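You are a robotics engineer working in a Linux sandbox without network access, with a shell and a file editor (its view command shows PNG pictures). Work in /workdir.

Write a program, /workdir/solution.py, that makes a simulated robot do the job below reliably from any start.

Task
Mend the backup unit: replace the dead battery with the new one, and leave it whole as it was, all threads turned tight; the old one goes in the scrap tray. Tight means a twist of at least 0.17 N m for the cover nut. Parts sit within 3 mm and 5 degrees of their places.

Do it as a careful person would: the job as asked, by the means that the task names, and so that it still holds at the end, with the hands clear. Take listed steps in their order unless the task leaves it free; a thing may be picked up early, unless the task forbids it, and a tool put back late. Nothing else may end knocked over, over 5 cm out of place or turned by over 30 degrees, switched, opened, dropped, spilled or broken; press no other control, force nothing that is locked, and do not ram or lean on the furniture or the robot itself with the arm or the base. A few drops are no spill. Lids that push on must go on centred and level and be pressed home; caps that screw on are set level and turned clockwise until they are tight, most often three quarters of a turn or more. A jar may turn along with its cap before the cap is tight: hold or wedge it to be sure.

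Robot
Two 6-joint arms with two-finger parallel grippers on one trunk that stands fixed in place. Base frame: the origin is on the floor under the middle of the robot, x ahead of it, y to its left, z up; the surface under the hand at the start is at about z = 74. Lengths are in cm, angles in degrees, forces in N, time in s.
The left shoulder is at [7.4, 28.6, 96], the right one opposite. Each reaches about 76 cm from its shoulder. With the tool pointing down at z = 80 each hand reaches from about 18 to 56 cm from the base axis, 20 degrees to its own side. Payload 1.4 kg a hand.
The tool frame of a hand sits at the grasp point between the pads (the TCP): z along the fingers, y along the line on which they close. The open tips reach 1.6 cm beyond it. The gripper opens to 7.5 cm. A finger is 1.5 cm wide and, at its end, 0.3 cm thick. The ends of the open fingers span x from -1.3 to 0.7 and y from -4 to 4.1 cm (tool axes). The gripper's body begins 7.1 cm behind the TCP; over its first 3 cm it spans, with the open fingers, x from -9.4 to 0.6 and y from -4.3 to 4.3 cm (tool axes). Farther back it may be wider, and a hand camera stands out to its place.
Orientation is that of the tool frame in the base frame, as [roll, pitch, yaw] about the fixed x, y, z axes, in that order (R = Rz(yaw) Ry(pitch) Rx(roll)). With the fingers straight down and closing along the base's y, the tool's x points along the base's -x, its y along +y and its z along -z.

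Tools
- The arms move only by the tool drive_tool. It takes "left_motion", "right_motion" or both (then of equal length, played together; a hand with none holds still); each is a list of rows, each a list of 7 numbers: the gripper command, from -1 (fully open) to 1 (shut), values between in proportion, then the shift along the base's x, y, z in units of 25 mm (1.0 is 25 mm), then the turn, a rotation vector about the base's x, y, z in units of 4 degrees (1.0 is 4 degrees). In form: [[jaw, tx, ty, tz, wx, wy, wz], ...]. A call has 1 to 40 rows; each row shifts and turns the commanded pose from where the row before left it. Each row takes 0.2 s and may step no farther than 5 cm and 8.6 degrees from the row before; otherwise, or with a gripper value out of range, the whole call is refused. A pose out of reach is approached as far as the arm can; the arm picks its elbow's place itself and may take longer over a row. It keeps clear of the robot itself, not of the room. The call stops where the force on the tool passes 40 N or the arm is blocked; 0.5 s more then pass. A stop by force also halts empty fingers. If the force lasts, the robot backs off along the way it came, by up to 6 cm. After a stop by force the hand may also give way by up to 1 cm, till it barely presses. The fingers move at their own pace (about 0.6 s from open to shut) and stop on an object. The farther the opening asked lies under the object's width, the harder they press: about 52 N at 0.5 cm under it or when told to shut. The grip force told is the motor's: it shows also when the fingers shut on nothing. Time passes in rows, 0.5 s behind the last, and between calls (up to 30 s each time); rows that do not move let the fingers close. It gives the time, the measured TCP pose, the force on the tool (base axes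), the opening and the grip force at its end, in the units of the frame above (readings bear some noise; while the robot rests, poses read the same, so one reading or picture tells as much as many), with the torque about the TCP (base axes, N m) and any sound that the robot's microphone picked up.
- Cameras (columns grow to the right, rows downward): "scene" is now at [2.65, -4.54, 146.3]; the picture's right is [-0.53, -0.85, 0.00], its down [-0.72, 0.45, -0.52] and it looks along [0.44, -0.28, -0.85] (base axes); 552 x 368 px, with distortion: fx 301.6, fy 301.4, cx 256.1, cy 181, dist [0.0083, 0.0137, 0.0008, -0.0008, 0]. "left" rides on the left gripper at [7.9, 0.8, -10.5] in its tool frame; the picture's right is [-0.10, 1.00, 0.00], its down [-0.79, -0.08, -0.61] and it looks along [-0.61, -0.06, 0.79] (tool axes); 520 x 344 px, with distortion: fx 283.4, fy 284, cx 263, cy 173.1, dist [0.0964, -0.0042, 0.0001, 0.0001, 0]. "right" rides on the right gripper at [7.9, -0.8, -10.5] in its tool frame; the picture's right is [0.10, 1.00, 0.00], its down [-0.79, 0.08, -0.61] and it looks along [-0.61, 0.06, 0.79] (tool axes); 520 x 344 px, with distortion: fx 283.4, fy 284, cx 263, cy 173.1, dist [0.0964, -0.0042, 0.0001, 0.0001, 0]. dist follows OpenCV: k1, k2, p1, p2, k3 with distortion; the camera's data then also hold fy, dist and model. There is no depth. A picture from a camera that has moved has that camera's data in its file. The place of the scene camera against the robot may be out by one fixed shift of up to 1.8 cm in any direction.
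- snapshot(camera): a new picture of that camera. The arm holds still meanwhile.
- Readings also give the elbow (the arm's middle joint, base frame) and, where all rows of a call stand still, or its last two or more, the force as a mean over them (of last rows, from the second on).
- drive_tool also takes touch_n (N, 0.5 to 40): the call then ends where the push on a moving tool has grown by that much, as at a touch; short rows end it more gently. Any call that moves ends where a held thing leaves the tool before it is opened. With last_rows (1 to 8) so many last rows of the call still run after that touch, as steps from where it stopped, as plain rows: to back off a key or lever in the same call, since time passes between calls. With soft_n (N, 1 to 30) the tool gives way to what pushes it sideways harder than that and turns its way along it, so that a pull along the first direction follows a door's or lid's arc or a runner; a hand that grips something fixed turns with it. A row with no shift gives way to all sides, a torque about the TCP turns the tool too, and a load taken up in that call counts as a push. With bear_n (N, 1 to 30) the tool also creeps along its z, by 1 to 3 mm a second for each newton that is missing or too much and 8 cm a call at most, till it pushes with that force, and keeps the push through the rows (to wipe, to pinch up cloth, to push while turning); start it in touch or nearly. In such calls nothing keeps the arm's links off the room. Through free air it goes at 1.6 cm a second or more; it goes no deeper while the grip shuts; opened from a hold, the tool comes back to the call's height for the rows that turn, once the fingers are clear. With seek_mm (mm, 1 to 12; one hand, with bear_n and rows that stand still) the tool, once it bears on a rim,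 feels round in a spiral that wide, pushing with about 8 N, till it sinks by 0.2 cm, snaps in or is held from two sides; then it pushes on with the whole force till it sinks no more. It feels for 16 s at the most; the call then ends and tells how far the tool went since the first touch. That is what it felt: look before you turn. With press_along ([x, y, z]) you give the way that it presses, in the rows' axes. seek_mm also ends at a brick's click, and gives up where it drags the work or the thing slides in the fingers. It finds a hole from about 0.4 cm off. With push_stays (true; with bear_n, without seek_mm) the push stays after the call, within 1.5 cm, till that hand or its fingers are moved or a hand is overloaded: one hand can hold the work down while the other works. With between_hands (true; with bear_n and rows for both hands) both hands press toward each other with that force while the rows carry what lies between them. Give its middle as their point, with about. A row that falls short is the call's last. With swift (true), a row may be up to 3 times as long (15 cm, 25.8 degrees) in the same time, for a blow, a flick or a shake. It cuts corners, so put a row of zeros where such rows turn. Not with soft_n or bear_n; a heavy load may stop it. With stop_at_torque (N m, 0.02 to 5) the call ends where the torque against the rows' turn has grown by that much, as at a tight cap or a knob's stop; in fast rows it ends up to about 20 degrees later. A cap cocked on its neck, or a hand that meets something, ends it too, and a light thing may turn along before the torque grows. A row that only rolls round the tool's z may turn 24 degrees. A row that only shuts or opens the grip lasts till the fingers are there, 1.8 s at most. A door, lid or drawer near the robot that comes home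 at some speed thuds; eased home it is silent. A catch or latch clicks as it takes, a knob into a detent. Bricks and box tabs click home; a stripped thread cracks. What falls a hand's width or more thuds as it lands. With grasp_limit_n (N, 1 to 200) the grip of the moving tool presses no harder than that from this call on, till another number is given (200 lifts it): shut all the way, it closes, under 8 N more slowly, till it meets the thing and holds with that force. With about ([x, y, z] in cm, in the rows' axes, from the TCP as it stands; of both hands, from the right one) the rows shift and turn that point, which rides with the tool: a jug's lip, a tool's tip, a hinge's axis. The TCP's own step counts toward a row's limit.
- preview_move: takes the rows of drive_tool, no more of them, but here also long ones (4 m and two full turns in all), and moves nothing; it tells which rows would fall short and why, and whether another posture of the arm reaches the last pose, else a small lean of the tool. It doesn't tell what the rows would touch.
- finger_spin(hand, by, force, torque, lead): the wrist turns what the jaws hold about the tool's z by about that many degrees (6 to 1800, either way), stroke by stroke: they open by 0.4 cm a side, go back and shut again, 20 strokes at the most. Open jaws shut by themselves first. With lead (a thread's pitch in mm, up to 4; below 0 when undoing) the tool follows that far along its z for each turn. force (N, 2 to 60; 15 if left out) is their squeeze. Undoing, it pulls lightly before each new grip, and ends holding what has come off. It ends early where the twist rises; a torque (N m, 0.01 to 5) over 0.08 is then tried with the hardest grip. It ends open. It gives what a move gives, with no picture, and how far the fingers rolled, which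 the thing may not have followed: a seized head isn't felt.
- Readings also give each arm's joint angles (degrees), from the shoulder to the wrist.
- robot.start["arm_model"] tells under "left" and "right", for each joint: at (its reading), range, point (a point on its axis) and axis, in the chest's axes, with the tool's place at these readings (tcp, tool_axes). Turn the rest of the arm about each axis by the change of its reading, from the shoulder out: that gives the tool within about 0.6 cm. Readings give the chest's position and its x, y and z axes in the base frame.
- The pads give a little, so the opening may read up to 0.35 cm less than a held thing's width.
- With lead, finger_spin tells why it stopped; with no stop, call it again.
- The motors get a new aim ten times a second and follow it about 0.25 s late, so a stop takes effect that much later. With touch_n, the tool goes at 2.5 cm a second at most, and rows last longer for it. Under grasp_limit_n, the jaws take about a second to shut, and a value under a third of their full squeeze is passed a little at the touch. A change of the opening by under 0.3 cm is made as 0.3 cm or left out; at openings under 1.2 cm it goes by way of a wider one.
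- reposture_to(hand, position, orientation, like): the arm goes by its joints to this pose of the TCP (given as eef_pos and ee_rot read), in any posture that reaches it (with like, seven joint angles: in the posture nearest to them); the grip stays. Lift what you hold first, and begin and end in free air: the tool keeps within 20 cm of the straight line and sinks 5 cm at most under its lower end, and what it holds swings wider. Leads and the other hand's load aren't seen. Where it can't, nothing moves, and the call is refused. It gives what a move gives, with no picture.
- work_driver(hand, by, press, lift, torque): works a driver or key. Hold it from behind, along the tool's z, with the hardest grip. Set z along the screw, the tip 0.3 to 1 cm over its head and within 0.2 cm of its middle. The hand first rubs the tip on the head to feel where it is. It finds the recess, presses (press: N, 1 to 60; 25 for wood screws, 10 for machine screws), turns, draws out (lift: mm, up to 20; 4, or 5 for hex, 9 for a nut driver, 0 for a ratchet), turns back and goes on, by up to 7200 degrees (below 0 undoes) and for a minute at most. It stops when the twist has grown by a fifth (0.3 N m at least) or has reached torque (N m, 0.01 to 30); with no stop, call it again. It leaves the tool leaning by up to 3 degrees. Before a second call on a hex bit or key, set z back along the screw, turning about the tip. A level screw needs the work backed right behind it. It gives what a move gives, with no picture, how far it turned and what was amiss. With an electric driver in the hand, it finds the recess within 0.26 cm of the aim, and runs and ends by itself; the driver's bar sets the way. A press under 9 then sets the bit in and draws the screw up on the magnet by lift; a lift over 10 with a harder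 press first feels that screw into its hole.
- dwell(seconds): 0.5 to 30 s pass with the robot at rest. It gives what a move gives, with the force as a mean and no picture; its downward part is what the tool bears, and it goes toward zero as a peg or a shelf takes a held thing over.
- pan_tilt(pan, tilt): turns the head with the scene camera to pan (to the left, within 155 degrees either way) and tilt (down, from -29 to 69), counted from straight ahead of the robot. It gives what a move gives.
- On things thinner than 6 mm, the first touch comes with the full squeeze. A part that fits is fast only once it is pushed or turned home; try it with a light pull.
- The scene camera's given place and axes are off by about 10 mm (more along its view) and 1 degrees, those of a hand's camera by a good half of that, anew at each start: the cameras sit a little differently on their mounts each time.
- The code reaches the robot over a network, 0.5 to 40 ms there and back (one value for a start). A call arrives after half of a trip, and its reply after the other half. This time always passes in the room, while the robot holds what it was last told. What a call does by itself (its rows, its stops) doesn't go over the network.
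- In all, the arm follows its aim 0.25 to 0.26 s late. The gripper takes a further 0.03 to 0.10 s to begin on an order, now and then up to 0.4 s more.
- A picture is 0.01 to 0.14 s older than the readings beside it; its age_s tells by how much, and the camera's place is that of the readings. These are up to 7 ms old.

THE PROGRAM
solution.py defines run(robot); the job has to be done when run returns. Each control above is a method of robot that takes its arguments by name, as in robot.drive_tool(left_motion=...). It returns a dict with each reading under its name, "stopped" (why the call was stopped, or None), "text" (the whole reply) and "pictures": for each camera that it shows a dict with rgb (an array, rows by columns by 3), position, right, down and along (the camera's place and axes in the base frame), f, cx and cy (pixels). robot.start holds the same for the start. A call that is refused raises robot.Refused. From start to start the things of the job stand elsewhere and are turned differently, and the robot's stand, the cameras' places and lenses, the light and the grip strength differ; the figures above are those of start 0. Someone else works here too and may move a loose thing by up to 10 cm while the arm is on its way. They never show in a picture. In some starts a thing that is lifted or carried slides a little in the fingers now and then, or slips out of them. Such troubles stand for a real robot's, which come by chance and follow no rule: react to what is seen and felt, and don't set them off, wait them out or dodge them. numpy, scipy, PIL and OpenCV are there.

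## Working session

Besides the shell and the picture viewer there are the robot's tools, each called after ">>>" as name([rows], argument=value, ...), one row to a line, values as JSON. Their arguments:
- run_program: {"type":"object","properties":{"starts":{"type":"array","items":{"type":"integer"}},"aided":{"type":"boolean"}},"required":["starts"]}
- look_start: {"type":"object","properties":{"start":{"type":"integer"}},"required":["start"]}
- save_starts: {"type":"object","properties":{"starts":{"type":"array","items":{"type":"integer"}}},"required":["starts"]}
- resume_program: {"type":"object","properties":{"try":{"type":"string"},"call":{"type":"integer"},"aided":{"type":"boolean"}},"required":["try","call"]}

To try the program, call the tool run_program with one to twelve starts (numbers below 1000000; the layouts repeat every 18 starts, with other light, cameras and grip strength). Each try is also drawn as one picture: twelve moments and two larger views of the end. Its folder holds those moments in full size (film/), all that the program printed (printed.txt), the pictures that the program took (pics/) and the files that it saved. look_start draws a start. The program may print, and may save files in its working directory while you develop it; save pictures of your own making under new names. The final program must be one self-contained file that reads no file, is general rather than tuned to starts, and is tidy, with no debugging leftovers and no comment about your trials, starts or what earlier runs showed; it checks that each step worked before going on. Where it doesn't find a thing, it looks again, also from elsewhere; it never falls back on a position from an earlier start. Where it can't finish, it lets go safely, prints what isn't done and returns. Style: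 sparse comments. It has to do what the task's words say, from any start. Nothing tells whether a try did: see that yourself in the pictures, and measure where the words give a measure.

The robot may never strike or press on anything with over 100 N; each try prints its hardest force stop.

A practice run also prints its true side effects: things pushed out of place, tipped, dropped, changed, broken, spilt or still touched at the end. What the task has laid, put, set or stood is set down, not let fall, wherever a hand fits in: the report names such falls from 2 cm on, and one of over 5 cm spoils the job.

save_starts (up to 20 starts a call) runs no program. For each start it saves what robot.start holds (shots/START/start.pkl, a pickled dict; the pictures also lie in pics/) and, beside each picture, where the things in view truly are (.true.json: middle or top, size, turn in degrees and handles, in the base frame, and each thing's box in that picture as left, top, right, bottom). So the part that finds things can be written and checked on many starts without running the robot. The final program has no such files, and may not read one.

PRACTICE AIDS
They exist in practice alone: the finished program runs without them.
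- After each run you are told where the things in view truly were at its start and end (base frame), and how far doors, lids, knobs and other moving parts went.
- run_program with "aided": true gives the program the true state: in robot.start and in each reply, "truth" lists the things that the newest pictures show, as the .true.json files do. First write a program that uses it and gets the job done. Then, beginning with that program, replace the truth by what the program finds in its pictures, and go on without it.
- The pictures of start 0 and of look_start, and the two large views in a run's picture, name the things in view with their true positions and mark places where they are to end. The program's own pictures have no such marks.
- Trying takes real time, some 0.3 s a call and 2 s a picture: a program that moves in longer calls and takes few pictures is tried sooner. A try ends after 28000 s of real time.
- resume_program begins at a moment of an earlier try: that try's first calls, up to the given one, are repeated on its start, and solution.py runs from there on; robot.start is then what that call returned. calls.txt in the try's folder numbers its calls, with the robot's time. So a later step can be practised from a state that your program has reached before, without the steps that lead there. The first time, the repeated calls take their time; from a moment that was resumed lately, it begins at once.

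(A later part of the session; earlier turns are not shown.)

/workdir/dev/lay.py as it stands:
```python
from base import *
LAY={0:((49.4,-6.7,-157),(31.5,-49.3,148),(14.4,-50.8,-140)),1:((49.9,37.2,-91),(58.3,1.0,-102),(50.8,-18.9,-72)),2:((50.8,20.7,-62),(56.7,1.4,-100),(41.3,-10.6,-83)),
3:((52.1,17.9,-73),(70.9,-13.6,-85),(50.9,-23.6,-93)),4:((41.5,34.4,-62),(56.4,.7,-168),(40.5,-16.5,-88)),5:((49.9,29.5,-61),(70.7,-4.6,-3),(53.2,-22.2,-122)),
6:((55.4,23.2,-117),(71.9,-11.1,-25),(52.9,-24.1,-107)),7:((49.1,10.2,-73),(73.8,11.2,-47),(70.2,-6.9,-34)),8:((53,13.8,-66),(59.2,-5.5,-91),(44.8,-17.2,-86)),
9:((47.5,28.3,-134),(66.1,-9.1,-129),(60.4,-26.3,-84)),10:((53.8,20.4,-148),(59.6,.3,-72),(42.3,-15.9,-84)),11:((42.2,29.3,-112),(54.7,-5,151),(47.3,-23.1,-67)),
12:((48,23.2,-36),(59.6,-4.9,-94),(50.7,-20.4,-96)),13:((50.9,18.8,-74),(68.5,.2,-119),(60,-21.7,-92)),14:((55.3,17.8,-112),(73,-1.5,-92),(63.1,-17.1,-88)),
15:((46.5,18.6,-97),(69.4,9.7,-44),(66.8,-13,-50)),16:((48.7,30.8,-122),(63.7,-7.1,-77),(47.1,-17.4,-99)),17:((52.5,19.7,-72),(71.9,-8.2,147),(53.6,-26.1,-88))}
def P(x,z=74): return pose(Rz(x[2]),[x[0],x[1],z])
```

```bash
cd /workdir; cat src/i_job.py; cat dev/hooks.py; cat tmp/ed.py tmp/sm.py tmp/mv.py
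```

```text
# ---------------------------------------------------------------- handling the parts

TIGHT = 0.36  # N m as read, well over what the job asks plus the joints' friction
SEARCH = [(0, 0)] * 3 + [r * rz(137.5 * k)[:2, 0] for k, r in enumerate(0.07 * np.sqrt(np.arange(2, 18)))]


class Job(Bench):
    def holder(self, thing):
        return next((arm for arm in self.arms if arm.load is thing), None)

    def gauge(self, arm, view):
        """Measures how the load lies in the hand."""
        self.check_load(arm)
        thing, supposed = arm.load, arm.T @ inv(arm.hold.T)
        for spread, fit in (((0.25, 0.06, 0.25, 0.7, 2.5, 1), 0.55), ((0.8, 0.08, 0.8, 1, 9, 1.5), 0.4)):
            match = view.track(thing.shape, supposed, spread, self.placed(), arm.T)
            log('gauge', thing.name, 'fit', match.fit, match.count, 'in tool', untwist(inv(arm.T) @ match.T @ arm.hold.T), 'width', arm.width)  #DEV
            keep_track(view, self, 'gauge', thing, supposed, spread, self.placed(), arm.T, match)  #DEV
            if match.fit > fit:
                arm.hold.T = inv(match.T) @ arm.T
                return

    def reach(self, thing, arm, grip):
        """Brings the open fingers round the thing; gives its measured pose."""
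        arm.grip(grip.opening)
        self.swing(arm, raised(thing.T @ grip.T, HOVER))
        seen = self.see(thing, arm.look())
        if thing.shape is NUT and not thing.inside:
            seen = pose(arm.T[:3, :3] @ grip.T[:3, :3].T, seen[:3, 3])
        T = seen @ grip.T
        if min(arm.room(T), arm.room(raised(T, HOVER))) < 1:
            raise Trouble(f'the {thing.name} is out of reach')
        if norm(gap(arm.T, T)[:2]) > 0.25:
            arm.line(raised(T, HOVER - 0.7))
        arm.settle(T, 0.15)
        log('reach', thing.name, gap(arm.T, T))  #DEV
        if norm(gap(arm.T, T)[:3]) > 0.6:
            arm.line(raised(T, HOVER))
            raise Trouble(f'the fingers are held off the {thing.name}')
        return seen

    def close(self, thing, arm, grip, force=200):
        arm.grip(0, grasp_limit_n=force)
        if not (3.9 if grip.askew else grip.width - 0.4) < arm.width < grip.width + (0.9 if grip.askew else 0.4):
            log('bad width', arm.width)  #DEV
            arm.grip(grip.opening)
            arm.line(raised(arm.T, HOVER))
            raise Trouble(f'the {thing.name} was missed')

    def take(self, thing, arm, grip):
        seen = self.reach(thing, arm, grip)
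        self.close(thing, arm, grip)
        self.lift(thing, arm, grip, seen)

    def lift(self, thing, arm, grip, seen):
        height = thing.lift if thing.inside else HOVER
        arm.load, arm.hold, arm.weight, thing.inside = thing, copy.copy(grip), thing.weight, False
        above = raised(seen @ grip.T, height)
        arm.line(above, step=0.8, free=False)
        log('lift', thing.name, gap(arm.T, above), arm.reading('contact_force'))  #DEV
        self.gauge(arm, arm.look())

    def let_go(self, arm, height):
        thing, grip = arm.load, arm.hold
        thing.T, thing.claims = arm.T @ inv(grip.T), []
        arm.load, arm.weight = None, 0.0
        arm.relax()
        arm.grip(grip.opening)
        arm.line(raised(arm.T, height), step=1)

    def put(self, arm, target, on=None):
        """Sets the load down at the target, on the table or on a thing."""
        thing = arm.load
        self.swing(arm, raised(target @ arm.hold.T, HOVER))
        view = arm.look()
        self.gauge(arm, view)
        if on:
            self.confirm(on, view)
        T = target @ arm.hold.T
        if min(arm.room(T), arm.room(raised(T, HOVER))) < 0.5:
            raise Trouble(f'the place for the {thing.name} is out of reach')
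        arm.line(raised(T, 0.7), step=1)
        for depth in np.arange(0.2, 3, 0.6):
            arm.line(raised(T, -depth), step=0.3, push=2 + thing.weight / 2)
            log('put', thing.name, depth, gap(T, arm.T), arm.reading('contact_force'))  #DEV
            if arm.T[2, 3] > T[2, 3] - depth:
                break
        self.check_load(arm)
        if arm.T[2, 3] > T[2, 3] + 1.5:
            arm.line(raised(T, HOVER + 1))
            self.bare[cells(apply(target, thing.points))] = False
            raise Elsewhere(on) if on else Trouble(f'something lies under the {thing.name}')
        self.let_go(arm, HOVER)
        self.note(thing, thing.T)
        try:
            self.see(thing, arm.look())
        except Elsewhere:
            self.inspect(thing)

    def insert(self, arm, turn=0.0):
        """Brings the load into its guides in the unit; gives the pose of its seat."""
        thing, spin = arm.load, pose(rz(turn))
        self.swing(arm, raised(self.case.T @ thing.seat @ spin @ arm.hold.T, thing.lift))
        seat = self.case.T @ thing.seat @ spin
        point = inv(arm.hold.T)[:3, 3]

        def over(height, shift=(0, 0)):
            return pose(p=[*shift, height]) @ seat @ arm.hold.T

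        def offset():
            return gap(seat, arm.T @ inv(arm.hold.T))

        def measure():
            view = arm.look()
            self.gauge(arm, view)
            return seat if thing is self.cover else self.see(self.case, view) @ thing.seat @ spin

        def entered():
            return offset()[2] < thing.entry - 0.35 and norm(offset()[:2]) < 0.6

        drift, seat = np.zeros(2), measure()
        for k, shift in enumerate(SEARCH):
            if min(arm.room(over(0)), arm.room(over(thing.entry + 1))) < 0.5:
                raise Trouble(f'the seat of the {thing.name} is out of reach')
            arm.line(over(thing.entry + 0.9, shift), step=1)
            if k % 3 == 0:
                seat = measure()
            for _ in range(4):
                arm.nudge(over(thing.entry + 0.5, shift), point)
                log('nudged', offset())  #DEV
                if norm(offset()[:2] - shift) < 0.05:
                    break
            log('above', thing.name, k, shift, offset())  #DEV
            arm.line(over(thing.entry - 0.5, shift - drift), step=0.3, push=1)
            log('landed', offset(), arm.reading('contact_force'))  #DEV
            if not entered():
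                drift = np.clip(drift + 0.7 * (offset()[:2] - shift), -0.3, 0.3)
                ring = [r * rz(60 * i)[:2, 0] for i, r in enumerate([*np.linspace(0.05, 0.25, 12), 0.15, 0])]
                arm.follow(arm.ik(np.array([over(thing.entry - 0.4, shift + s) for s in ring])), push=1)
                log('rubbed', offset(), arm.reading('contact_force'))  #DEV
            self.check_load(arm)
            if entered():
                return pose(p=[*offset()[:2], 0]) @ seat
            if offset()[2] > thing.entry + 0.9:
                break
            if offset()[2] < thing.entry - 0.2:
                arm.line(over(thing.entry + 0.5, offset()[:2]), step=1, free=False)
        arm.line(over(thing.lift, offset()[:2]), step=1, free=False)
        raise Trouble(f'the {thing.name} does not go in')

    def fit(self, arm):
        thing = arm.load
        T = self.insert(arm) @ arm.hold.T
        arm.line(raised(T, 0.2), step=0.4, push=1)
        for push in (3, 6, 11) if thing is self.bridge else (3, 6):
            arm.line(T, push=push + thing.weight / 2)
            log('press', thing.name, push, gap(T, arm.T), arm.reading('contact_force'))  #DEV
        self.check_load(arm)
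        if arm.T[2, 3] > T[2, 3] + 0.35:
            arm.line(raised(T, thing.lift), step=1, free=False)
            raise Trouble(f'the {thing.name} does not go home')
        self.let_go(arm, HOVER)
        thing.inside = True
        self.note(self.case, self.case.T)
        if not self.seated(thing, arm):
            raise Trouble(f'the {thing.name} does not sit right')

    def seated(self, thing, arm):
        """Whether the part, just let go, is seen to sit in its place."""
        there = False
        for T in [None, *self.viewpoints(arm, thing.T[:3, 3], 10, 2)]:
            if T is not None:
                self.swing(arm, T)
            view, seat = arm.look(), self.case.T @ thing.seat
            with contextlib.suppress(Elsewhere):
                seat = self.see(self.case, view) @ thing.seat
            match = view.track(thing.shape, seat, (0.3, 0.3, 0.3, 2, 2, 2), self.placed(thing))
            miss = untwist(inv(seat) @ match.T)
            log('seat', thing.name, match.fit, miss)  #DEV
            keep_track(view, self, 'seat', thing, seat, (0.3, 0.3, 0.3, 2, 2, 2), self.placed(thing), seat, match)  #DEV
            if match.fit > 0.4 and norm(miss[:2]) < 0.4 and miss[2] < 0.25 and norm(miss[3:5]) < 3.5:
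                return True
            there |= match.fit > 0.3
        if not there:
            thing.inside = False
            raise Elsewhere(thing)
        return False

    def plan(self, thing, goal, without=()):
        """A route to the goal: the unit, the tray or, with None, a spot on the table."""
        arm = self.holder(thing)
        claims = [claim for other in self.things if other is not thing for claim in other.claims]
        for kept_free in (claims, []):
            terrain = self.terrain(thing, *without, claims=kept_free)
            if goal is self.case:
                goals, costs = (self.case.T @ thing.seat)[None], np.zeros(1)
            elif goal is self.tray:
                goals, costs = tray_spots(self.tray.T)
            else:
                goals, costs = terrain.spots(thing)
                costs = costs + norm(goals[:, :2, 3] - self.case.T[:2, 3]) / 30
            seated = goal is self.case and Terrain(self.bare, self.clutter, [(CASE, self.case.T)] + [
                (t.shape, t.T) for t in self.lying(thing, self.case) if not t.inside or thing is not self.new])
            route = plan_route(self.arms, terrain, thing, goals, costs, seated, goal is not None, arm and (arm, arm.hold))
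            log('route', thing.name, show_route(route))  #DEV
            if route or not claims:
                break
        return route

    def carry(self, thing, leg, goal):
        arm, fitting = leg.arm, leg.final and goal is self.case
        blind = fitting and thing is self.cover  # the cover in the hand hides the unit
        if not arm.load:
            if blind:
                self.swing(arm, raised(leg.target @ leg.grip.T, HOVER))
                self.see(self.case, arm.look())
            self.take(thing, arm, leg.grip)
        if not fitting:
            return self.put(arm, leg.target, goal if leg.final else None)
        try:
            self.fit(arm)
        except Trouble:
            if blind and arm.load:
                self.move(thing)
            raise

    def arrived(self, thing, goal):
        if self.holder(thing) or thing.inside:
            return False
        return not goal or (goal is self.tray and tray_margin(inv(goal.T) @ thing.T) > -0.8)

    def move(self, thing, goal=None):
        for _ in range(8):
            if self.arrived(thing, goal):
                return
            route = self.plan(thing, goal)
            if route:
                self.carry(thing, route[0], goal)
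                if route[0].final and goal is self.case:
                    return
            elif thing is self.new and not self.holder(thing) and not thing.inside:
                self.draw_nearer()
            else:
                break
        raise Trouble(f'there is no way to move the {thing.name}')

    def draw_nearer(self):
        """Slides the new battery nearer by one end, or pushes it round till that can be done."""
        battery, terrain = self.new, self.terrain(self.new)
        ways = list(itertools.product(self.arms, PINCHES))
        costs = [terrain.effort(arm, battery.T[None] @ grip.T, grip.opening, HOVER)[0] + grip.cost for arm, grip in ways]
        if min(costs) < np.inf:
            arm, grip = ways[np.argmin(costs)]
            log('pinch', arm.name, grip.askew, grip.lean, min(costs), arm.ik(battery.T @ grip.T).round())  #DEV
            self.reach(battery, arm, grip)
            self.close(battery, arm, grip, 30)
            tip = pose(p=apply(arm.T, [0, 0, 1]))
            righted = grip.askew * np.clip((grip.width - arm.width) / (grip.width - 4.2), 0, 1)
            battery.T = levelled(tip @ pose(rz(righted)) @ inv(tip) @ battery.T)
            slide = plan_slide(self.arms, arm, terrain, battery)
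            log('slide', arm.width, righted, slide and gap(arm.T, slide[0]))  #DEV
            if slide:
                arm.line(raised(slide[0], 0.2), step=0.8, free=False)
                battery.T = levelled(arm.T @ inv(slide[0]) @ slide[1])
            arm.relax()
            arm.grip(7.5)
        else:
            arm, start, end, after = plan_push(self.arms, terrain, battery)
            log('push', arm.name, start[:3, 3], end[:3, 3], arm.ik(start).round(), 'expect', after[:2, 3], yaw_of(after))  #DEV
            planned_for = battery.T
            arm.grip(0)
            self.swing(arm, raised(start, HOVER + 1))
            self.see(battery, arm.look())
            if norm(untwist(inv(planned_for) @ battery.T) / [1, 1, 1, 5, 5, 5]) > 1.2:
                return
            start, end, after = (battery.T @ inv(planned_for) @ T for T in (start, end, after))
            arm.settle(start, 0.4)
            arm.line(end, step=0.4, free=False)
            log('pushed', gap(end, arm.T), arm.reading('contact_force'))  #DEV
            battery.T = after
            arm.line(start, step=1)
        arm.line(raised(arm.T, HOVER + 1), step=1)
        arm.grip(7.5)
        self.persist(self.inspect, battery)

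    def prepare(self):
        """Brings the new battery within one carry of the unit, and keeps room for the big moves."""
        removed = (*self.nuts, self.cover, self.bar, self.bridge)
        for _ in range(10):
            route = self.plan(self.new, self.case)
            if self.holder(self.new) and len(route) < 2:
                self.move(self.new)
            elif len(route) > 1:
                self.carry(self.new, route[0], self.case)
            elif route := route or self.plan(self.new, self.case, removed):
                break
            else:
                self.draw_nearer()
        else:
            raise Trouble('the new battery is out of reach')
        self.new.claims = [leg.claim(self.new) for leg in route]
        for thing, goal, without in ((self.dead, self.tray, removed), (self.cover, None, self.nuts)):
            thing.claims = [leg.claim(thing) for leg in self.plan(thing, goal, without)]

    def unscrew(self, nut):
        if nut.inside:
            stroke = plan_stroke(itertools.product(self.arms, nut.grips), self.terrain(nut), nut, nut.T)
            arm, grip, span = stroke.arm, stroke.grip, stroke.high - stroke.low
            log('stroke', arm.name, grip.lean, stroke.low, stroke.high, stroke.best)  #DEV
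            stroke.axis = self.reach(nut, arm, grip.turned(stroke.low))
            for turned in range(span, 12 * 360, span):
                self.close(nut, arm, grip, 40)
                start, end = arm.T[2, 3], stroke.at(stroke.high)
                stroke.turn(stroke.high, 12, push=-2.5)
                log('undo', turned, gap(end, arm.T), arm.reading('contact_force'), arm.reading('torque'), arm.width)  #DEV
                if arm.T[2, 3] > start + 0.3 or turned > 5.5 * 360:
                    arm.line(raised(end, 1), step=0.4, push=-1.5)
                    log('pull', gap(end, arm.T), arm.reading('contact_force'))  #DEV
                    if arm.T[2, 3] > end[2, 3] + 0.8:
                        break
                stroke.let_go()
                stroke.axis = raised(stroke.axis, PITCH * span / 360 * (turned < 6.5 * 360))
                stroke.turn(stroke.low, 20)
                log('back', gap(stroke.at(stroke.low), arm.T))  #DEV
            else:
                arm.line(raised(arm.T, HOVER))
                raise Trouble(f'the {nut.name} does not come off')
            self.lift(nut, arm, grip, stroke.axis @ pose(rz(stroke.high)))
        self.move(nut)

    def start_nut(self, nut):
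        """Brings the nut onto its stud, or the fingers round it if it is there; gives the stroke to turn it."""
        terrain, arm, yaws = self.terrain(nut), self.holder(nut), np.arange(0, 360, 15)
        ways = [(arm, arm.hold)] if arm else list(itertools.product(self.arms, nut.grips))
        if not arm and not nut.inside:
            places = nut.T @ pose(rz(yaws))
            efforts = {(a, g): terrain.effort(a, places @ g.T, g.opening, HOVER) for a, g in ways}
            ways = [way for way in ways if efforts[way].min() < np.inf]
        stroke = plan_stroke(ways, terrain, nut, self.case.T @ nut.seat)
        arm, grip = stroke.arm, stroke.grip
        log('stroke', arm.name, grip.lean, stroke.low, stroke.high, stroke.best)  #DEV
        if nut.inside:
            stroke.axis = self.reach(nut, arm, grip.turned(stroke.best))
            return stroke
        if not arm.load:
            nut.T = places[efforts[arm, grip].argmin()]
            self.take(nut, arm, grip)
        stroke.axis, stroke.grip = raised(self.insert(arm, stroke.best) @ pose(rz(-stroke.best)), 0.5), arm.hold
        arm.load, arm.weight, nut.inside = None, 0.0, True
        self.note(self.case, self.case.T)
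        return stroke

    def screw(self, nut):
        stroke = self.start_nut(nut)
        arm, turned, force, firm, tight = stroke.arm, 0, 30, False, False
        while not tight and turned < 9 * 360:
            self.close(nut, arm, stroke.grip, force)
            start = stroke.yaw()
            if firm:
                stroke.turn(start - 10, 2, push=2.5)
                tight, firm, force = abs(arm.reading('torque')[2]) > TIGHT, False, min(force + 4, 50)
            else:
                firm = not stroke.turn(stroke.low, 12, push=2.5, stop_at_torque=0.3) or abs(arm.reading('torque')[2]) > TIGHT
            log('do', turned, firm, tight, gap(stroke.at(stroke.yaw()), arm.T), arm.reading('contact_force'), arm.reading('torque'), arm.width)  #DEV
            gain = max(start - stroke.yaw(), 20)
            turned += gain
            stroke.let_go()
            if not tight:
                stroke.axis = raised(stroke.axis, -PITCH * gain / 360 * (turned < 6.5 * 360))
                stroke.turn(stroke.best if firm else stroke.high, 20)
        arm.line(raised(arm.T, HOVER), step=1)
        if not self.seated(nut, arm):
            self.unscrew(nut)
            raise Trouble(f'the {nut.name} does not run down')
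        if not tight:
            raise Trouble(f'the {nut.name} does not get tight')

    def stand_down(self):
        """Sets down whatever is held and takes the hands away."""
        for arm in self.arms:
            with contextlib.suppress(Trouble):
                if arm.load:
                    self.move(arm.load)
            with contextlib.suppress(Trouble):
                if arm.load:
                    arm.line(raised(arm.T, TABLE - (arm.T @ inv(arm.hold.T))[2, 3]), step=1, free=False, touch_n=10)
                    self.let_go(arm, HOVER)
                self.withdraw(arm)

    def steps(self):
        return [('find the things', self.survey),
                ('bring the new battery within reach', self.prepare),
                *((f'take off the {nut.name}', self.unscrew, nut) for nut in self.nuts),
                *((f'take off the {part.name}', self.move, part) for part in (self.cover, self.bar, self.bridge)),
                ('put the dead battery in the scrap tray', self.move, self.dead, self.tray),
                *((f'fit the {part.name}', self.move, part, self.case)
                  for part in (self.new, self.bridge, self.bar, self.cover)),
                *((f'tighten the {nut.name}', self.screw, nut) for nut in self.nuts),
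                ('clear the hands', self.withdraw, *self.arms)]


def run(robot):
    job = Job(robot)
    steps = job.steps()
    first = restore(job, globals())  #DEV
    for i, (_, *step) in enumerate(steps):
        if i < first: continue  #DEV
        checkpoint(job, i, _)  #DEV
        try:
            job.persist(*step)
        except Trouble as trouble:
            job.stand_down()
            print(f'Stopped: {trouble}. Not done: ' + '; '.join(name for name, *_ in steps[i:]) + '.')
            return
    print('The battery is replaced and the unit is closed.')
import pickle, os, time, glob, numpy as np, cv2
np.set_printoptions(precision=2, suppress=True, linewidth=200)
DEV=dict(n=0, calls=0, clock=0, truth=[], f=None, t0=time.process_time())
def log(*a):
    if DEV['f'] is None: DEV['f']=open('log.txt','a')
    print('%d %.0f'%(DEV['calls'],DEV['clock']), *[('%.2f'%x if isinstance(x,(float,np.floating)) else x) for x in a], file=DEV['f'], flush=True)
def keep(name, obj):
    with open(name+'.pkl','ab') as f: pickle.dump(obj,f)
def note_call(r):
    DEV['calls']+=1; DEV['clock']=r.get('clock',DEV['clock']); DEV['truth']=r.get('truth',DEV['truth'])
def keep_view(v, cam, r, **k):
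    v.n=DEV['n']; v.cam=cam
    pickle.dump(dict(cam=cam,pic=v.picture,camera=v.camera,hidden=np.packbits(v.hidden),truth=DEV['truth'],r={a:b for a,b in r.items() if a not in('pictures','truth','text','arm_model')},**k),open('snap%03d.pkl'%DEV['n'],'wb'))
    log('snap',DEV['n'],cam); DEV['n']+=1
def keep_marks(v):
    if hasattr(v,'n') and hasattr(v,'marks'): pickle.dump(v.marks,open('marks%03d.pkl'%v.n,'wb'))
NAMES={'backup unit':'backup unit case','left nut':'cover nut','right nut':'cover nut','cover':'backup unit cover'}
def error(name,T,shape):
    best=None
    for t in DEV['truth'] or []:
        if t['name']==NAMES.get(name,name):
            P=shape.blocks().reshape(-1,3); c=(P.min(0)+P.max(0))/2
            if name=='backup unit': c[2]=4.95
            if 'top' in t: c[2]=.4
            d=np.r_[T[:3,:3]@c+T[:3,3]-t.get('centre',t.get('top')),(np.degrees(np.arctan2(T[1,0],T[0,0]))-t['yaw']+180)%360-180]
            if best is None or np.abs(d[:3]).sum()<np.abs(best[:3]).sum(): best=d
    return best
def show_route(route):
    return ' ; '.join('%s x%.1f yaw%.0f lean%.0f ->(%.0f,%.0f,%.0f) c%.1f'%(l.arm.name[0],l.grip.T[0,3],np.degrees(np.arctan2(-l.grip.T[0,1],l.grip.T[1,1])),l.grip.lean,*l.target[:2,3],np.degrees(np.arctan2(l.target[1,0],l.target[0,0])),l.cost) for l in route) or 'NONE'
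def state(job):
    s={k:v for k,v in job.__dict__.items() if isinstance(v,(np.ndarray,float,int))}
    s['_arms']=[{k:v for k,v in a.__dict__.items() if k not in('link','load','hold')} for a in job.arms]
    s['_things']=[{k:getattr(t,k) for k in('T','inside','claims')} for t in job.things]
    return s
def checkpoint(job,i,name):
    log('=== STEP',i,name,'cpu %.0f'%(time.process_time()-DEV['t0']))
    r=job.link.readings
    pickle.dump((i,r['clock'],r['left_eef_pos'],r['right_eef_pos'],state(job),DEV['calls']),open('ck_%02d.pkl'%i,'wb'))
def load_state(job,s):
    s=dict(s)
    for a,d in zip(job.arms,s.pop('_arms')): a.__dict__.update(d)
    for t,d in zip(job.things,s.pop('_things')): t.__dict__.update(d)
    job.__dict__.update(s)
def restore(job,g):
    r=job.link.readings
    if r['clock']<1: return 0
    for f in sorted(glob.glob('/workdir/runs/*/ck_*.pkl'),reverse=True):
        i,c,l,rr,s,n=pickle.load(open(f,'rb'))
        if abs(c-r['clock'])<.15 and np.abs(np.r_[l,rr]-np.r_[r['left_eef_pos'],r['right_eef_pos']]).max()<.1:
            load_state(job,s); DEV['calls']=n; log('restored',f); return i
    raise RuntimeError('no checkpoint')
def keep_track(view,job,kind,thing,T,spread,others,frame,match):
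    keep_marks(view)
    names={id(t.shape):t.name for t in job.things}
    keep('tracks',dict(n=view.n,kind=kind,thing=thing.name,inside=[t.name for t in job.things if t.inside],T=T,spread=spread,others=[(names[id(s)],U) for s,U in others],frame=frame,out=match.T,fit=match.fit))
def sub(f,a,b,n=1):
    f='/workdir/src/'+f if not f.startswith('/') else f
    s=open(f).read(); assert s.count(a)>=1,(f,a); assert n!=1 or s.count(a)==1,('many',f,a); open(f,'w').write(s.replace(a,b))
def cut(f,a,b,new):
    """replace from the start of a up to (not including) b"""
    f='/workdir/src/'+f
    s=open(f).read(); assert s.count(a)==1,(f,a,s.count(a)); i=s.index(a); j=s.index(b,i+len(a)) if b else len(s); open(f,'w').write(s[:i]+new+s[j:])
import sys,re,glob
for pat in sys.argv[1:]:
  for d in sorted(glob.glob(f'/workdir/runs/{pat}*')):
    print('##',d.split('/')[-1])
    try: L=open(d+'/log.txt').read().splitlines()
    except FileNotFoundError: continue
    step=''; out=[]; do=[]
    for l in L:
        w=l.split(); k=w[2] if len(w)>2 else ''
        if k=='===': step=w[4]; continue
        show=k in('TROUBLE','SHORT','DROPPED','bad','pinch','slide','push','pushed','restored') or (k=='STOPPED' and 'torque grew' not in l) or (k=='spot' and step!='0')
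        if k=='above':
            m=re.search(r'above (\D+) (\d+)',l); show=int(m.group(2))>0
        if k=='rubbed': show=True
        if k=='see':
            m=re.search(r'fit (\S+) (\d+) like (\S+) \[(.*?)\]',l); g=[float(x) for x in m.group(4).split()]
            show=float(m.group(1))<.5 or float(m.group(3))<.5 or max(map(abs,g[:2]))>1
        if k=='gauge':
            m=re.search(r'fit (\S+) (\d+) in tool \[(.*?)\]',l); g=[float(x) for x in m.group(3).split()]
            show=float(m.group(1))<.55 or max(map(abs,g[:3]))>.4 or max(map(abs,g[3:]))>3
        if k=='seat':
            m=re.search(r'(\S+) \[(.*?)\]',l); g=[float(x) for x in m.group(2).split()]
            show=float(m.group(1))<.5 or max(map(abs,g[:3]))>.2 or max(map(abs,g[3:5]))>2.5
        if k=='do' and 'True' in l: show=True
        if k=='route' and 'NONE' in l: show=True
        if show: print(' s'+step,re.sub(r'\s+',' ',l.replace('np.float64','').replace('array',''))[:170])
import sys,glob; sys.path.insert(0,'/workdir/dev')
from sol import *
def many(f):
    o=[]; f=open(f,'rb')
    while True:
        try: o.append(pickle.load(f))
        except EOFError: return o
def snap(a):
    r,s,i=map(int,a.split(':')); e=pickle.load(open(f'/workdir/runs/{r:03d}_start{s}/snap{i:03d}.pkl','rb'))
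    v=View(e['pic']); v.camera=e['camera']; v.hidden=np.unpackbits(e['hidden'])[:v.hidden.size].reshape(v.hidden.shape)>0; v.e=e
    m=f'/workdir/runs/{r:03d}_start{s}/marks{i:03d}.pkl'
    if os.path.exists(m): v.marks=pickle.load(open(m,'rb'))
    return v
def image(v,sc=1,flip=True,label='',gam=.7):
    im=(255*(v.picture['rgb'][:,:,::-1]/255.)**gam).astype('u1'); im=cv2.resize(im,None,fx=sc,fy=sc,interpolation=cv2.INTER_CUBIC)
    for uv,g in getattr(v,'marks',[]):
        for p,k in zip(uv,g): cv2.circle(im,tuple(np.round((p+.5)*sc-.5).astype(int)),1 if sc>1.4 else 0,(0,255,0) if k else (0,0,255),-1)
    if flip and v.e['cam']!='scene': im=im[::-1,::-1]
    im=np.ascontiguousarray(cv2.resize(im,(int(520*sc),int(344*sc)))); cv2.putText(im,label,(5,16),0,.5,(0,255,255),1); return im
def sheet(ims,cols):
    while len(ims)%cols: ims.append(ims[0]*0)
    cv2.imwrite('/workdir/tmp/a.png',np.vstack([np.hstack(ims[i:i+cols]) for i in range(0,len(ims),cols)]))
if __name__=='__main__':
    sheet([image(snap(a),float(sys.argv[2]),label=a) for a in sys.argv[3:]],int(sys.argv[1]))
```

```bash
cd /workdir; python tmp/sm.py 029_start25 | head -40; grep -n "DROPPED" -B12 -A6 runs/029_start25/log.txt | cut -c1-220 | head -60; grep -l DROPPED runs/*/log.txt; ls runs/029_start25 | tr '\n' ' ' | cut -c1-600
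```

```text
## 029_start25
 s0 46 82 see scrap tray 0.40 fit 0.42 321 like 0.68 [ 0.5 -0.46 0.01 -0.22 -0.07 -0.52] err [ 0.31 -0.02 0.01 0.65]
 s0 46 82 see scrap tray 1.50 fit 0.48 321 like 0.69 [ 1.05 -0.31 -0.47 0.2 -1.63 -0.23] err [ 0.8 0.12 -0.43 0.93]
 s1 59 106 gauge new battery fit 0.88 47 in tool [-0.47 0. 0.01 -0.16 1.08 0.71] width 4.29
 s7 297 527 STOPPED stopped in row 10 (right hand): the held thing left the tool; the commanded pose is now the measured one
 s7 298 527 DROPPED dead battery [ 1.05 1.48 8.54 4.06 -2.93 0.76]
 s7 299 528 TROUBLE the dead battery is not where it was
 s7 302 534 spot dead battery 0.42 (([47.37, 17.68, 73.98]), (18.0)) err [ 0.37 8.08 -1.92 90.08]
 s7 304 538 spot dead battery 0.26 (([55.04, 3.05, 73.93]), (38.0)) err [ 8.04 -6.56 -1.97 110.32]
 s7 306 543 spot dead battery 0.34 (([56.93, -0.77, 74.79]), (134.0)) err [ 9.94 -10.37 -1.11 -153.98]
 s7 309 552 spot dead battery 0.41 (([52.09, 11.37, 74.28]), (-105.0)) err [ 5.08 1.76 -1.62 -33.04]
 s7 312 560 spot dead battery 0.35 (([54.05, 11.08, 73.75]), (-22.0)) err [ 7.05 1.5 -2.15 50.33]
 s7 315 572 spot dead battery 0.38 (([46.51, 11.33, 73.97]), (133.0)) err [ -0.51 1.75 -1.94 -154.73]
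226-286 504 snap 40 left
227-286 504 see contact bridge 0.40 fit 0.85 111 like 0.67 [ 0.07 -0.03  0.23  0.08 -0.16 -0.24] err [ 0.27  0.08  0.12 -0.12]
228-286 504 === STEP 7 put the dead battery in the scrap tray cpu 23
229-286 504 route dead battery r x-1.5 yaw180 lean48 ->(69,-8,-153) c10.6
230-288 510 travel left 1 0 [-55.  -5.  92.  75.  90.   0.] miss [ 0.29  0.22 -0.45 -0.03 -0.16  0.18]
231-289 516 travel right 0 1 [ 38.  61.  52.  46.  46. -61.] miss [-0.08 -0.35  0.72 -1.04  0.05  0.25]
232-290 516 snap 41 right
233-290 516 see backup unit 0.40 fit 0.78 549 like 0.66 [-0.18  0.11 -0.01 -0.02  0.18 -0.07] err [0.   0.24 0.04 0.47]
234-295 523 reach dead battery [0.07 0.07 0.22 0.12 0.05 0.05]
235-297 527 STOPPED stopped in row 10 (right hand): the held thing left the tool; the commanded pose is now the measured one
236-297 527 lift dead battery [-0.81 -1.16 -2.61 -4.08  3.1  -0.75] [-5.4 -3.4 -1. ]
237-298 527 snap 42 right
238:298 527 DROPPED dead battery [ 1.05  1.48  8.54  4.06 -2.93  0.76]
239-299 528 TROUBLE the dead battery is not where it was
240-300 533 travel right 0 0 [-55.  -5.  92.  75.  90.   0.] miss [-0.03 -0.09  0.35 -0.12 -0.19 -0.21]
241-302 534 snap 43 scene
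242-302 534 spot dead battery 0.42 (array([47.37, 17.68, 73.98]), np.float64(18.0)) err [ 0.37  8.08 -1.92 90.08]
243-303 538 travel left 0 0 [22. 23. 86. 62. 88. -8.] miss [-0.68  0.44 -0.48 -0.2  -0.64 -1.2 ]
244-304 538 snap 44 left
runs/029_start25/log.txt
calls.txt ck_00.pkl ck_01.pkl ck_02.pkl ck_03.pkl ck_04.pkl ck_05.pkl ck_06.pkl ck_07.pkl film film.png log.txt marks002.pkl marks003.pkl marks004.pkl marks005.pkl marks006.pkl marks007.pkl marks008.pkl marks009.pkl marks010.pkl marks011.pkl marks012.pkl marks013.pkl marks014.pkl marks015.pkl marks016.pkl marks017.pkl marks018.pkl marks019.pkl marks020.pkl marks021.pkl marks022.pkl marks023.pkl marks024.pkl marks025.pkl marks026.pkl marks027.pkl marks028.pkl marks029.pkl marks030.pkl marks031.pkl marks032.pkl marks033.pkl marks034.pkl marks035.pkl marks036.pkl marks037.pkl marks038.pkl marks03
```

```bash
cd /workdir; cat tmp/g4.py; cat tmp/off.py; ls runs | tr '\n' ' '
```

```text
import pickle,numpy as np,collections
O=pickle.load(open('g3_0.pkl','rb'))+pickle.load(open('g3_1.pkl','rb'))
def old(r): return 0 if r[0][0]>.55 else (1 if r[1][0]>.4 else -1)
def mk(a,b,c,bias,early):
    def f(r):
        if r[0][0]>early: return 0
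        return int(np.argmax([x[0]*x[1]**a*max(x[2],.05)**b*(bias if i==0 else 1)*np.exp(-c*((x[4]/[.9,1,.9,9,10,9])**2).sum()) for i,x in enumerate(r)]))
    return f
def ev(name,f,v=False):
    st=collections.defaultdict(lambda:[0,0,0,0])
    for th,k,sig,d,r in O:
        i=f(r); e=r[i][3] if i>=0 else d; bad=np.linalg.norm(e[:3])>.3 or abs(e[4])>3.5
        s=st[th.split()[-1]]; s[2*sig]+=bad; s[2*sig+1]+=1
    print(name,dict(st),np.sum(list(st.values()),0))
ev('old',old); ev('oracle',lambda r:int(np.argmin([np.linalg.norm(x[3][:3])/.3+abs(x[3][4])/3.5 for x in r])))
for a in (0,.5,1):
  for b in (0,1):
    for bias,early in ((1.15,.65),(1.15,1),(1.3,1)): ev(f'{a} {b} {bias} {early}',mk(a,b,.03,bias,early))
from mv import *
from lay import LAY
import sol
sol.log=lambda *a:None
class A(Arm):
    def __init__(s,n):
        s.name=n; s.side=1 if n=='left' else -1; s.offset=np.zeros(6); s.play=np.zeros(6); s.base=np.eye(4); s.load=None; s.raw=HOME
def view(st):
    if st in (0,1,3,6,7,9,13,16): return snap(f'20:{st}:3')
    if st in (4,12): return snap(f'26:{st}:1')
    v=View(pickle.load(open(f'/workdir/runs/006_start{st}/snap005.pkl','rb'))['pic'])
    v.hide([np.array([[x,s*y,z] for x in (14,34) for y in (38,47) for z in (101,125)],float) for s in (1,-1)]); return v
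def job(st):
    j=Job.__new__(Job); j.arms=[A('left'),A('right')]
    j.case,j.tray=Thing('backup unit',CASE),Thing('scrap tray',TRAY)
    j.nuts=[make_nut(f'{side} nut',stud) for side,stud in zip(('left','right'),STUDS)]
    j.cover,j.bar,j.bridge=make_cover(),make_bar(),make_bridge(); j.dead,j.new=make_battery('dead battery',DEAD),make_battery('new battery',NEW)
    for p in (*j.nuts,j.cover,j.bar,j.bridge,j.dead): p.inside=True
    j.things=[j.case,j.tray,*j.nuts,j.cover,j.bar,j.bridge,j.dead,j.new]
    U,N,Tr=(standing(*p) for p in LAY[st]); j.note(j.case,U); j.new.T=N; j.tray.T=Tr
    f=f'/workdir/tmp/ground{st}.pkl'
    if not os.path.exists(f):
        v=view(st); T,s=v.search(CLOSED,U[:3,3],5); v.camera[:3,3]-=T[:3,3]-U[:3,3]
        pickle.dump(bare_ground(v,j.placed()),open(f,'wb'))
    j.bare,j.clutter=pickle.load(open(f,'rb')); return j
def fetch(j,out):
    for k in range(8):
        r=j.plan(j.new,j.case) or j.plan(j.new,j.case,(*j.nuts,j.cover,j.bar,j.bridge))
        if r: out.append(show_route(r)); return True
        b=j.new; terrain=j.terrain(b); ways=list(itertools.product(j.arms,PINCHES))
        costs=[terrain.effort(a,b.T[None]@g.T,g.opening,HOVER)[0]+g.cost for a,g in ways]
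        if min(costs)<np.inf:
            a,g=ways[np.argmin(costs)]; a.raw=a.ik(b.T@g.T); s=plan_slide(j.arms,a,terrain,b)
            out.append(f'pinch {a.name} {g.askew} {g.lean} c{min(costs):.1f} {a.raw.round()} slide {s and gap(a.T,s[0]).round()[[0,1,5]]}')
            if not s: return False
            b.T=s[1]
        else:
            try: a,s,e,b.T=plan_push(j.arms,terrain,b)
            except Trouble as t: out.append(str(t)); return False
            out.append(f'push {a.name} {s[:2,3].round()} {(e-s)[:2,3].round(1)} -> {b.T[:2,3].round(1)} {yaw_of(b.T):.0f}')
    return False
if __name__=='__main__':
    for st in map(int,sys.argv[1:]):
        j=job(st); out=[]; t=time.time(); ok=fetch(j,out); print('==',st,ok,'t%.0f'%(time.time()-t)); [print('   ',o) for o in out]
002_start1 003_start0 004_start4 005_start4 006_start0 006_start1 006_start10 006_start11 006_start14 006_start15 006_start17 006_start2 006_start3 006_start5 006_start7 006_start8 007_start1 007_start3 008_start1 008_start3 009_start4 010_start4 011_start4 012_start4 013_start4 014_start4 015_start4 016_start4 017_start4 018_start4 019_start12 019_start4 019_start8 020_start0 020_start1 020_start13 020_start16 020_start3 020_start6 020_start7 020_start9 021_start3 022_start3 024_start10 024_start12 024_start4 024_start8 025_start8 026_start1 026_start10 026_start12 026_start4 027_start3 028_start19 028_start22 028_start28 028_start30 029_start18 029_start21 029_start23 029_start25 029_start31 029_start32 
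```

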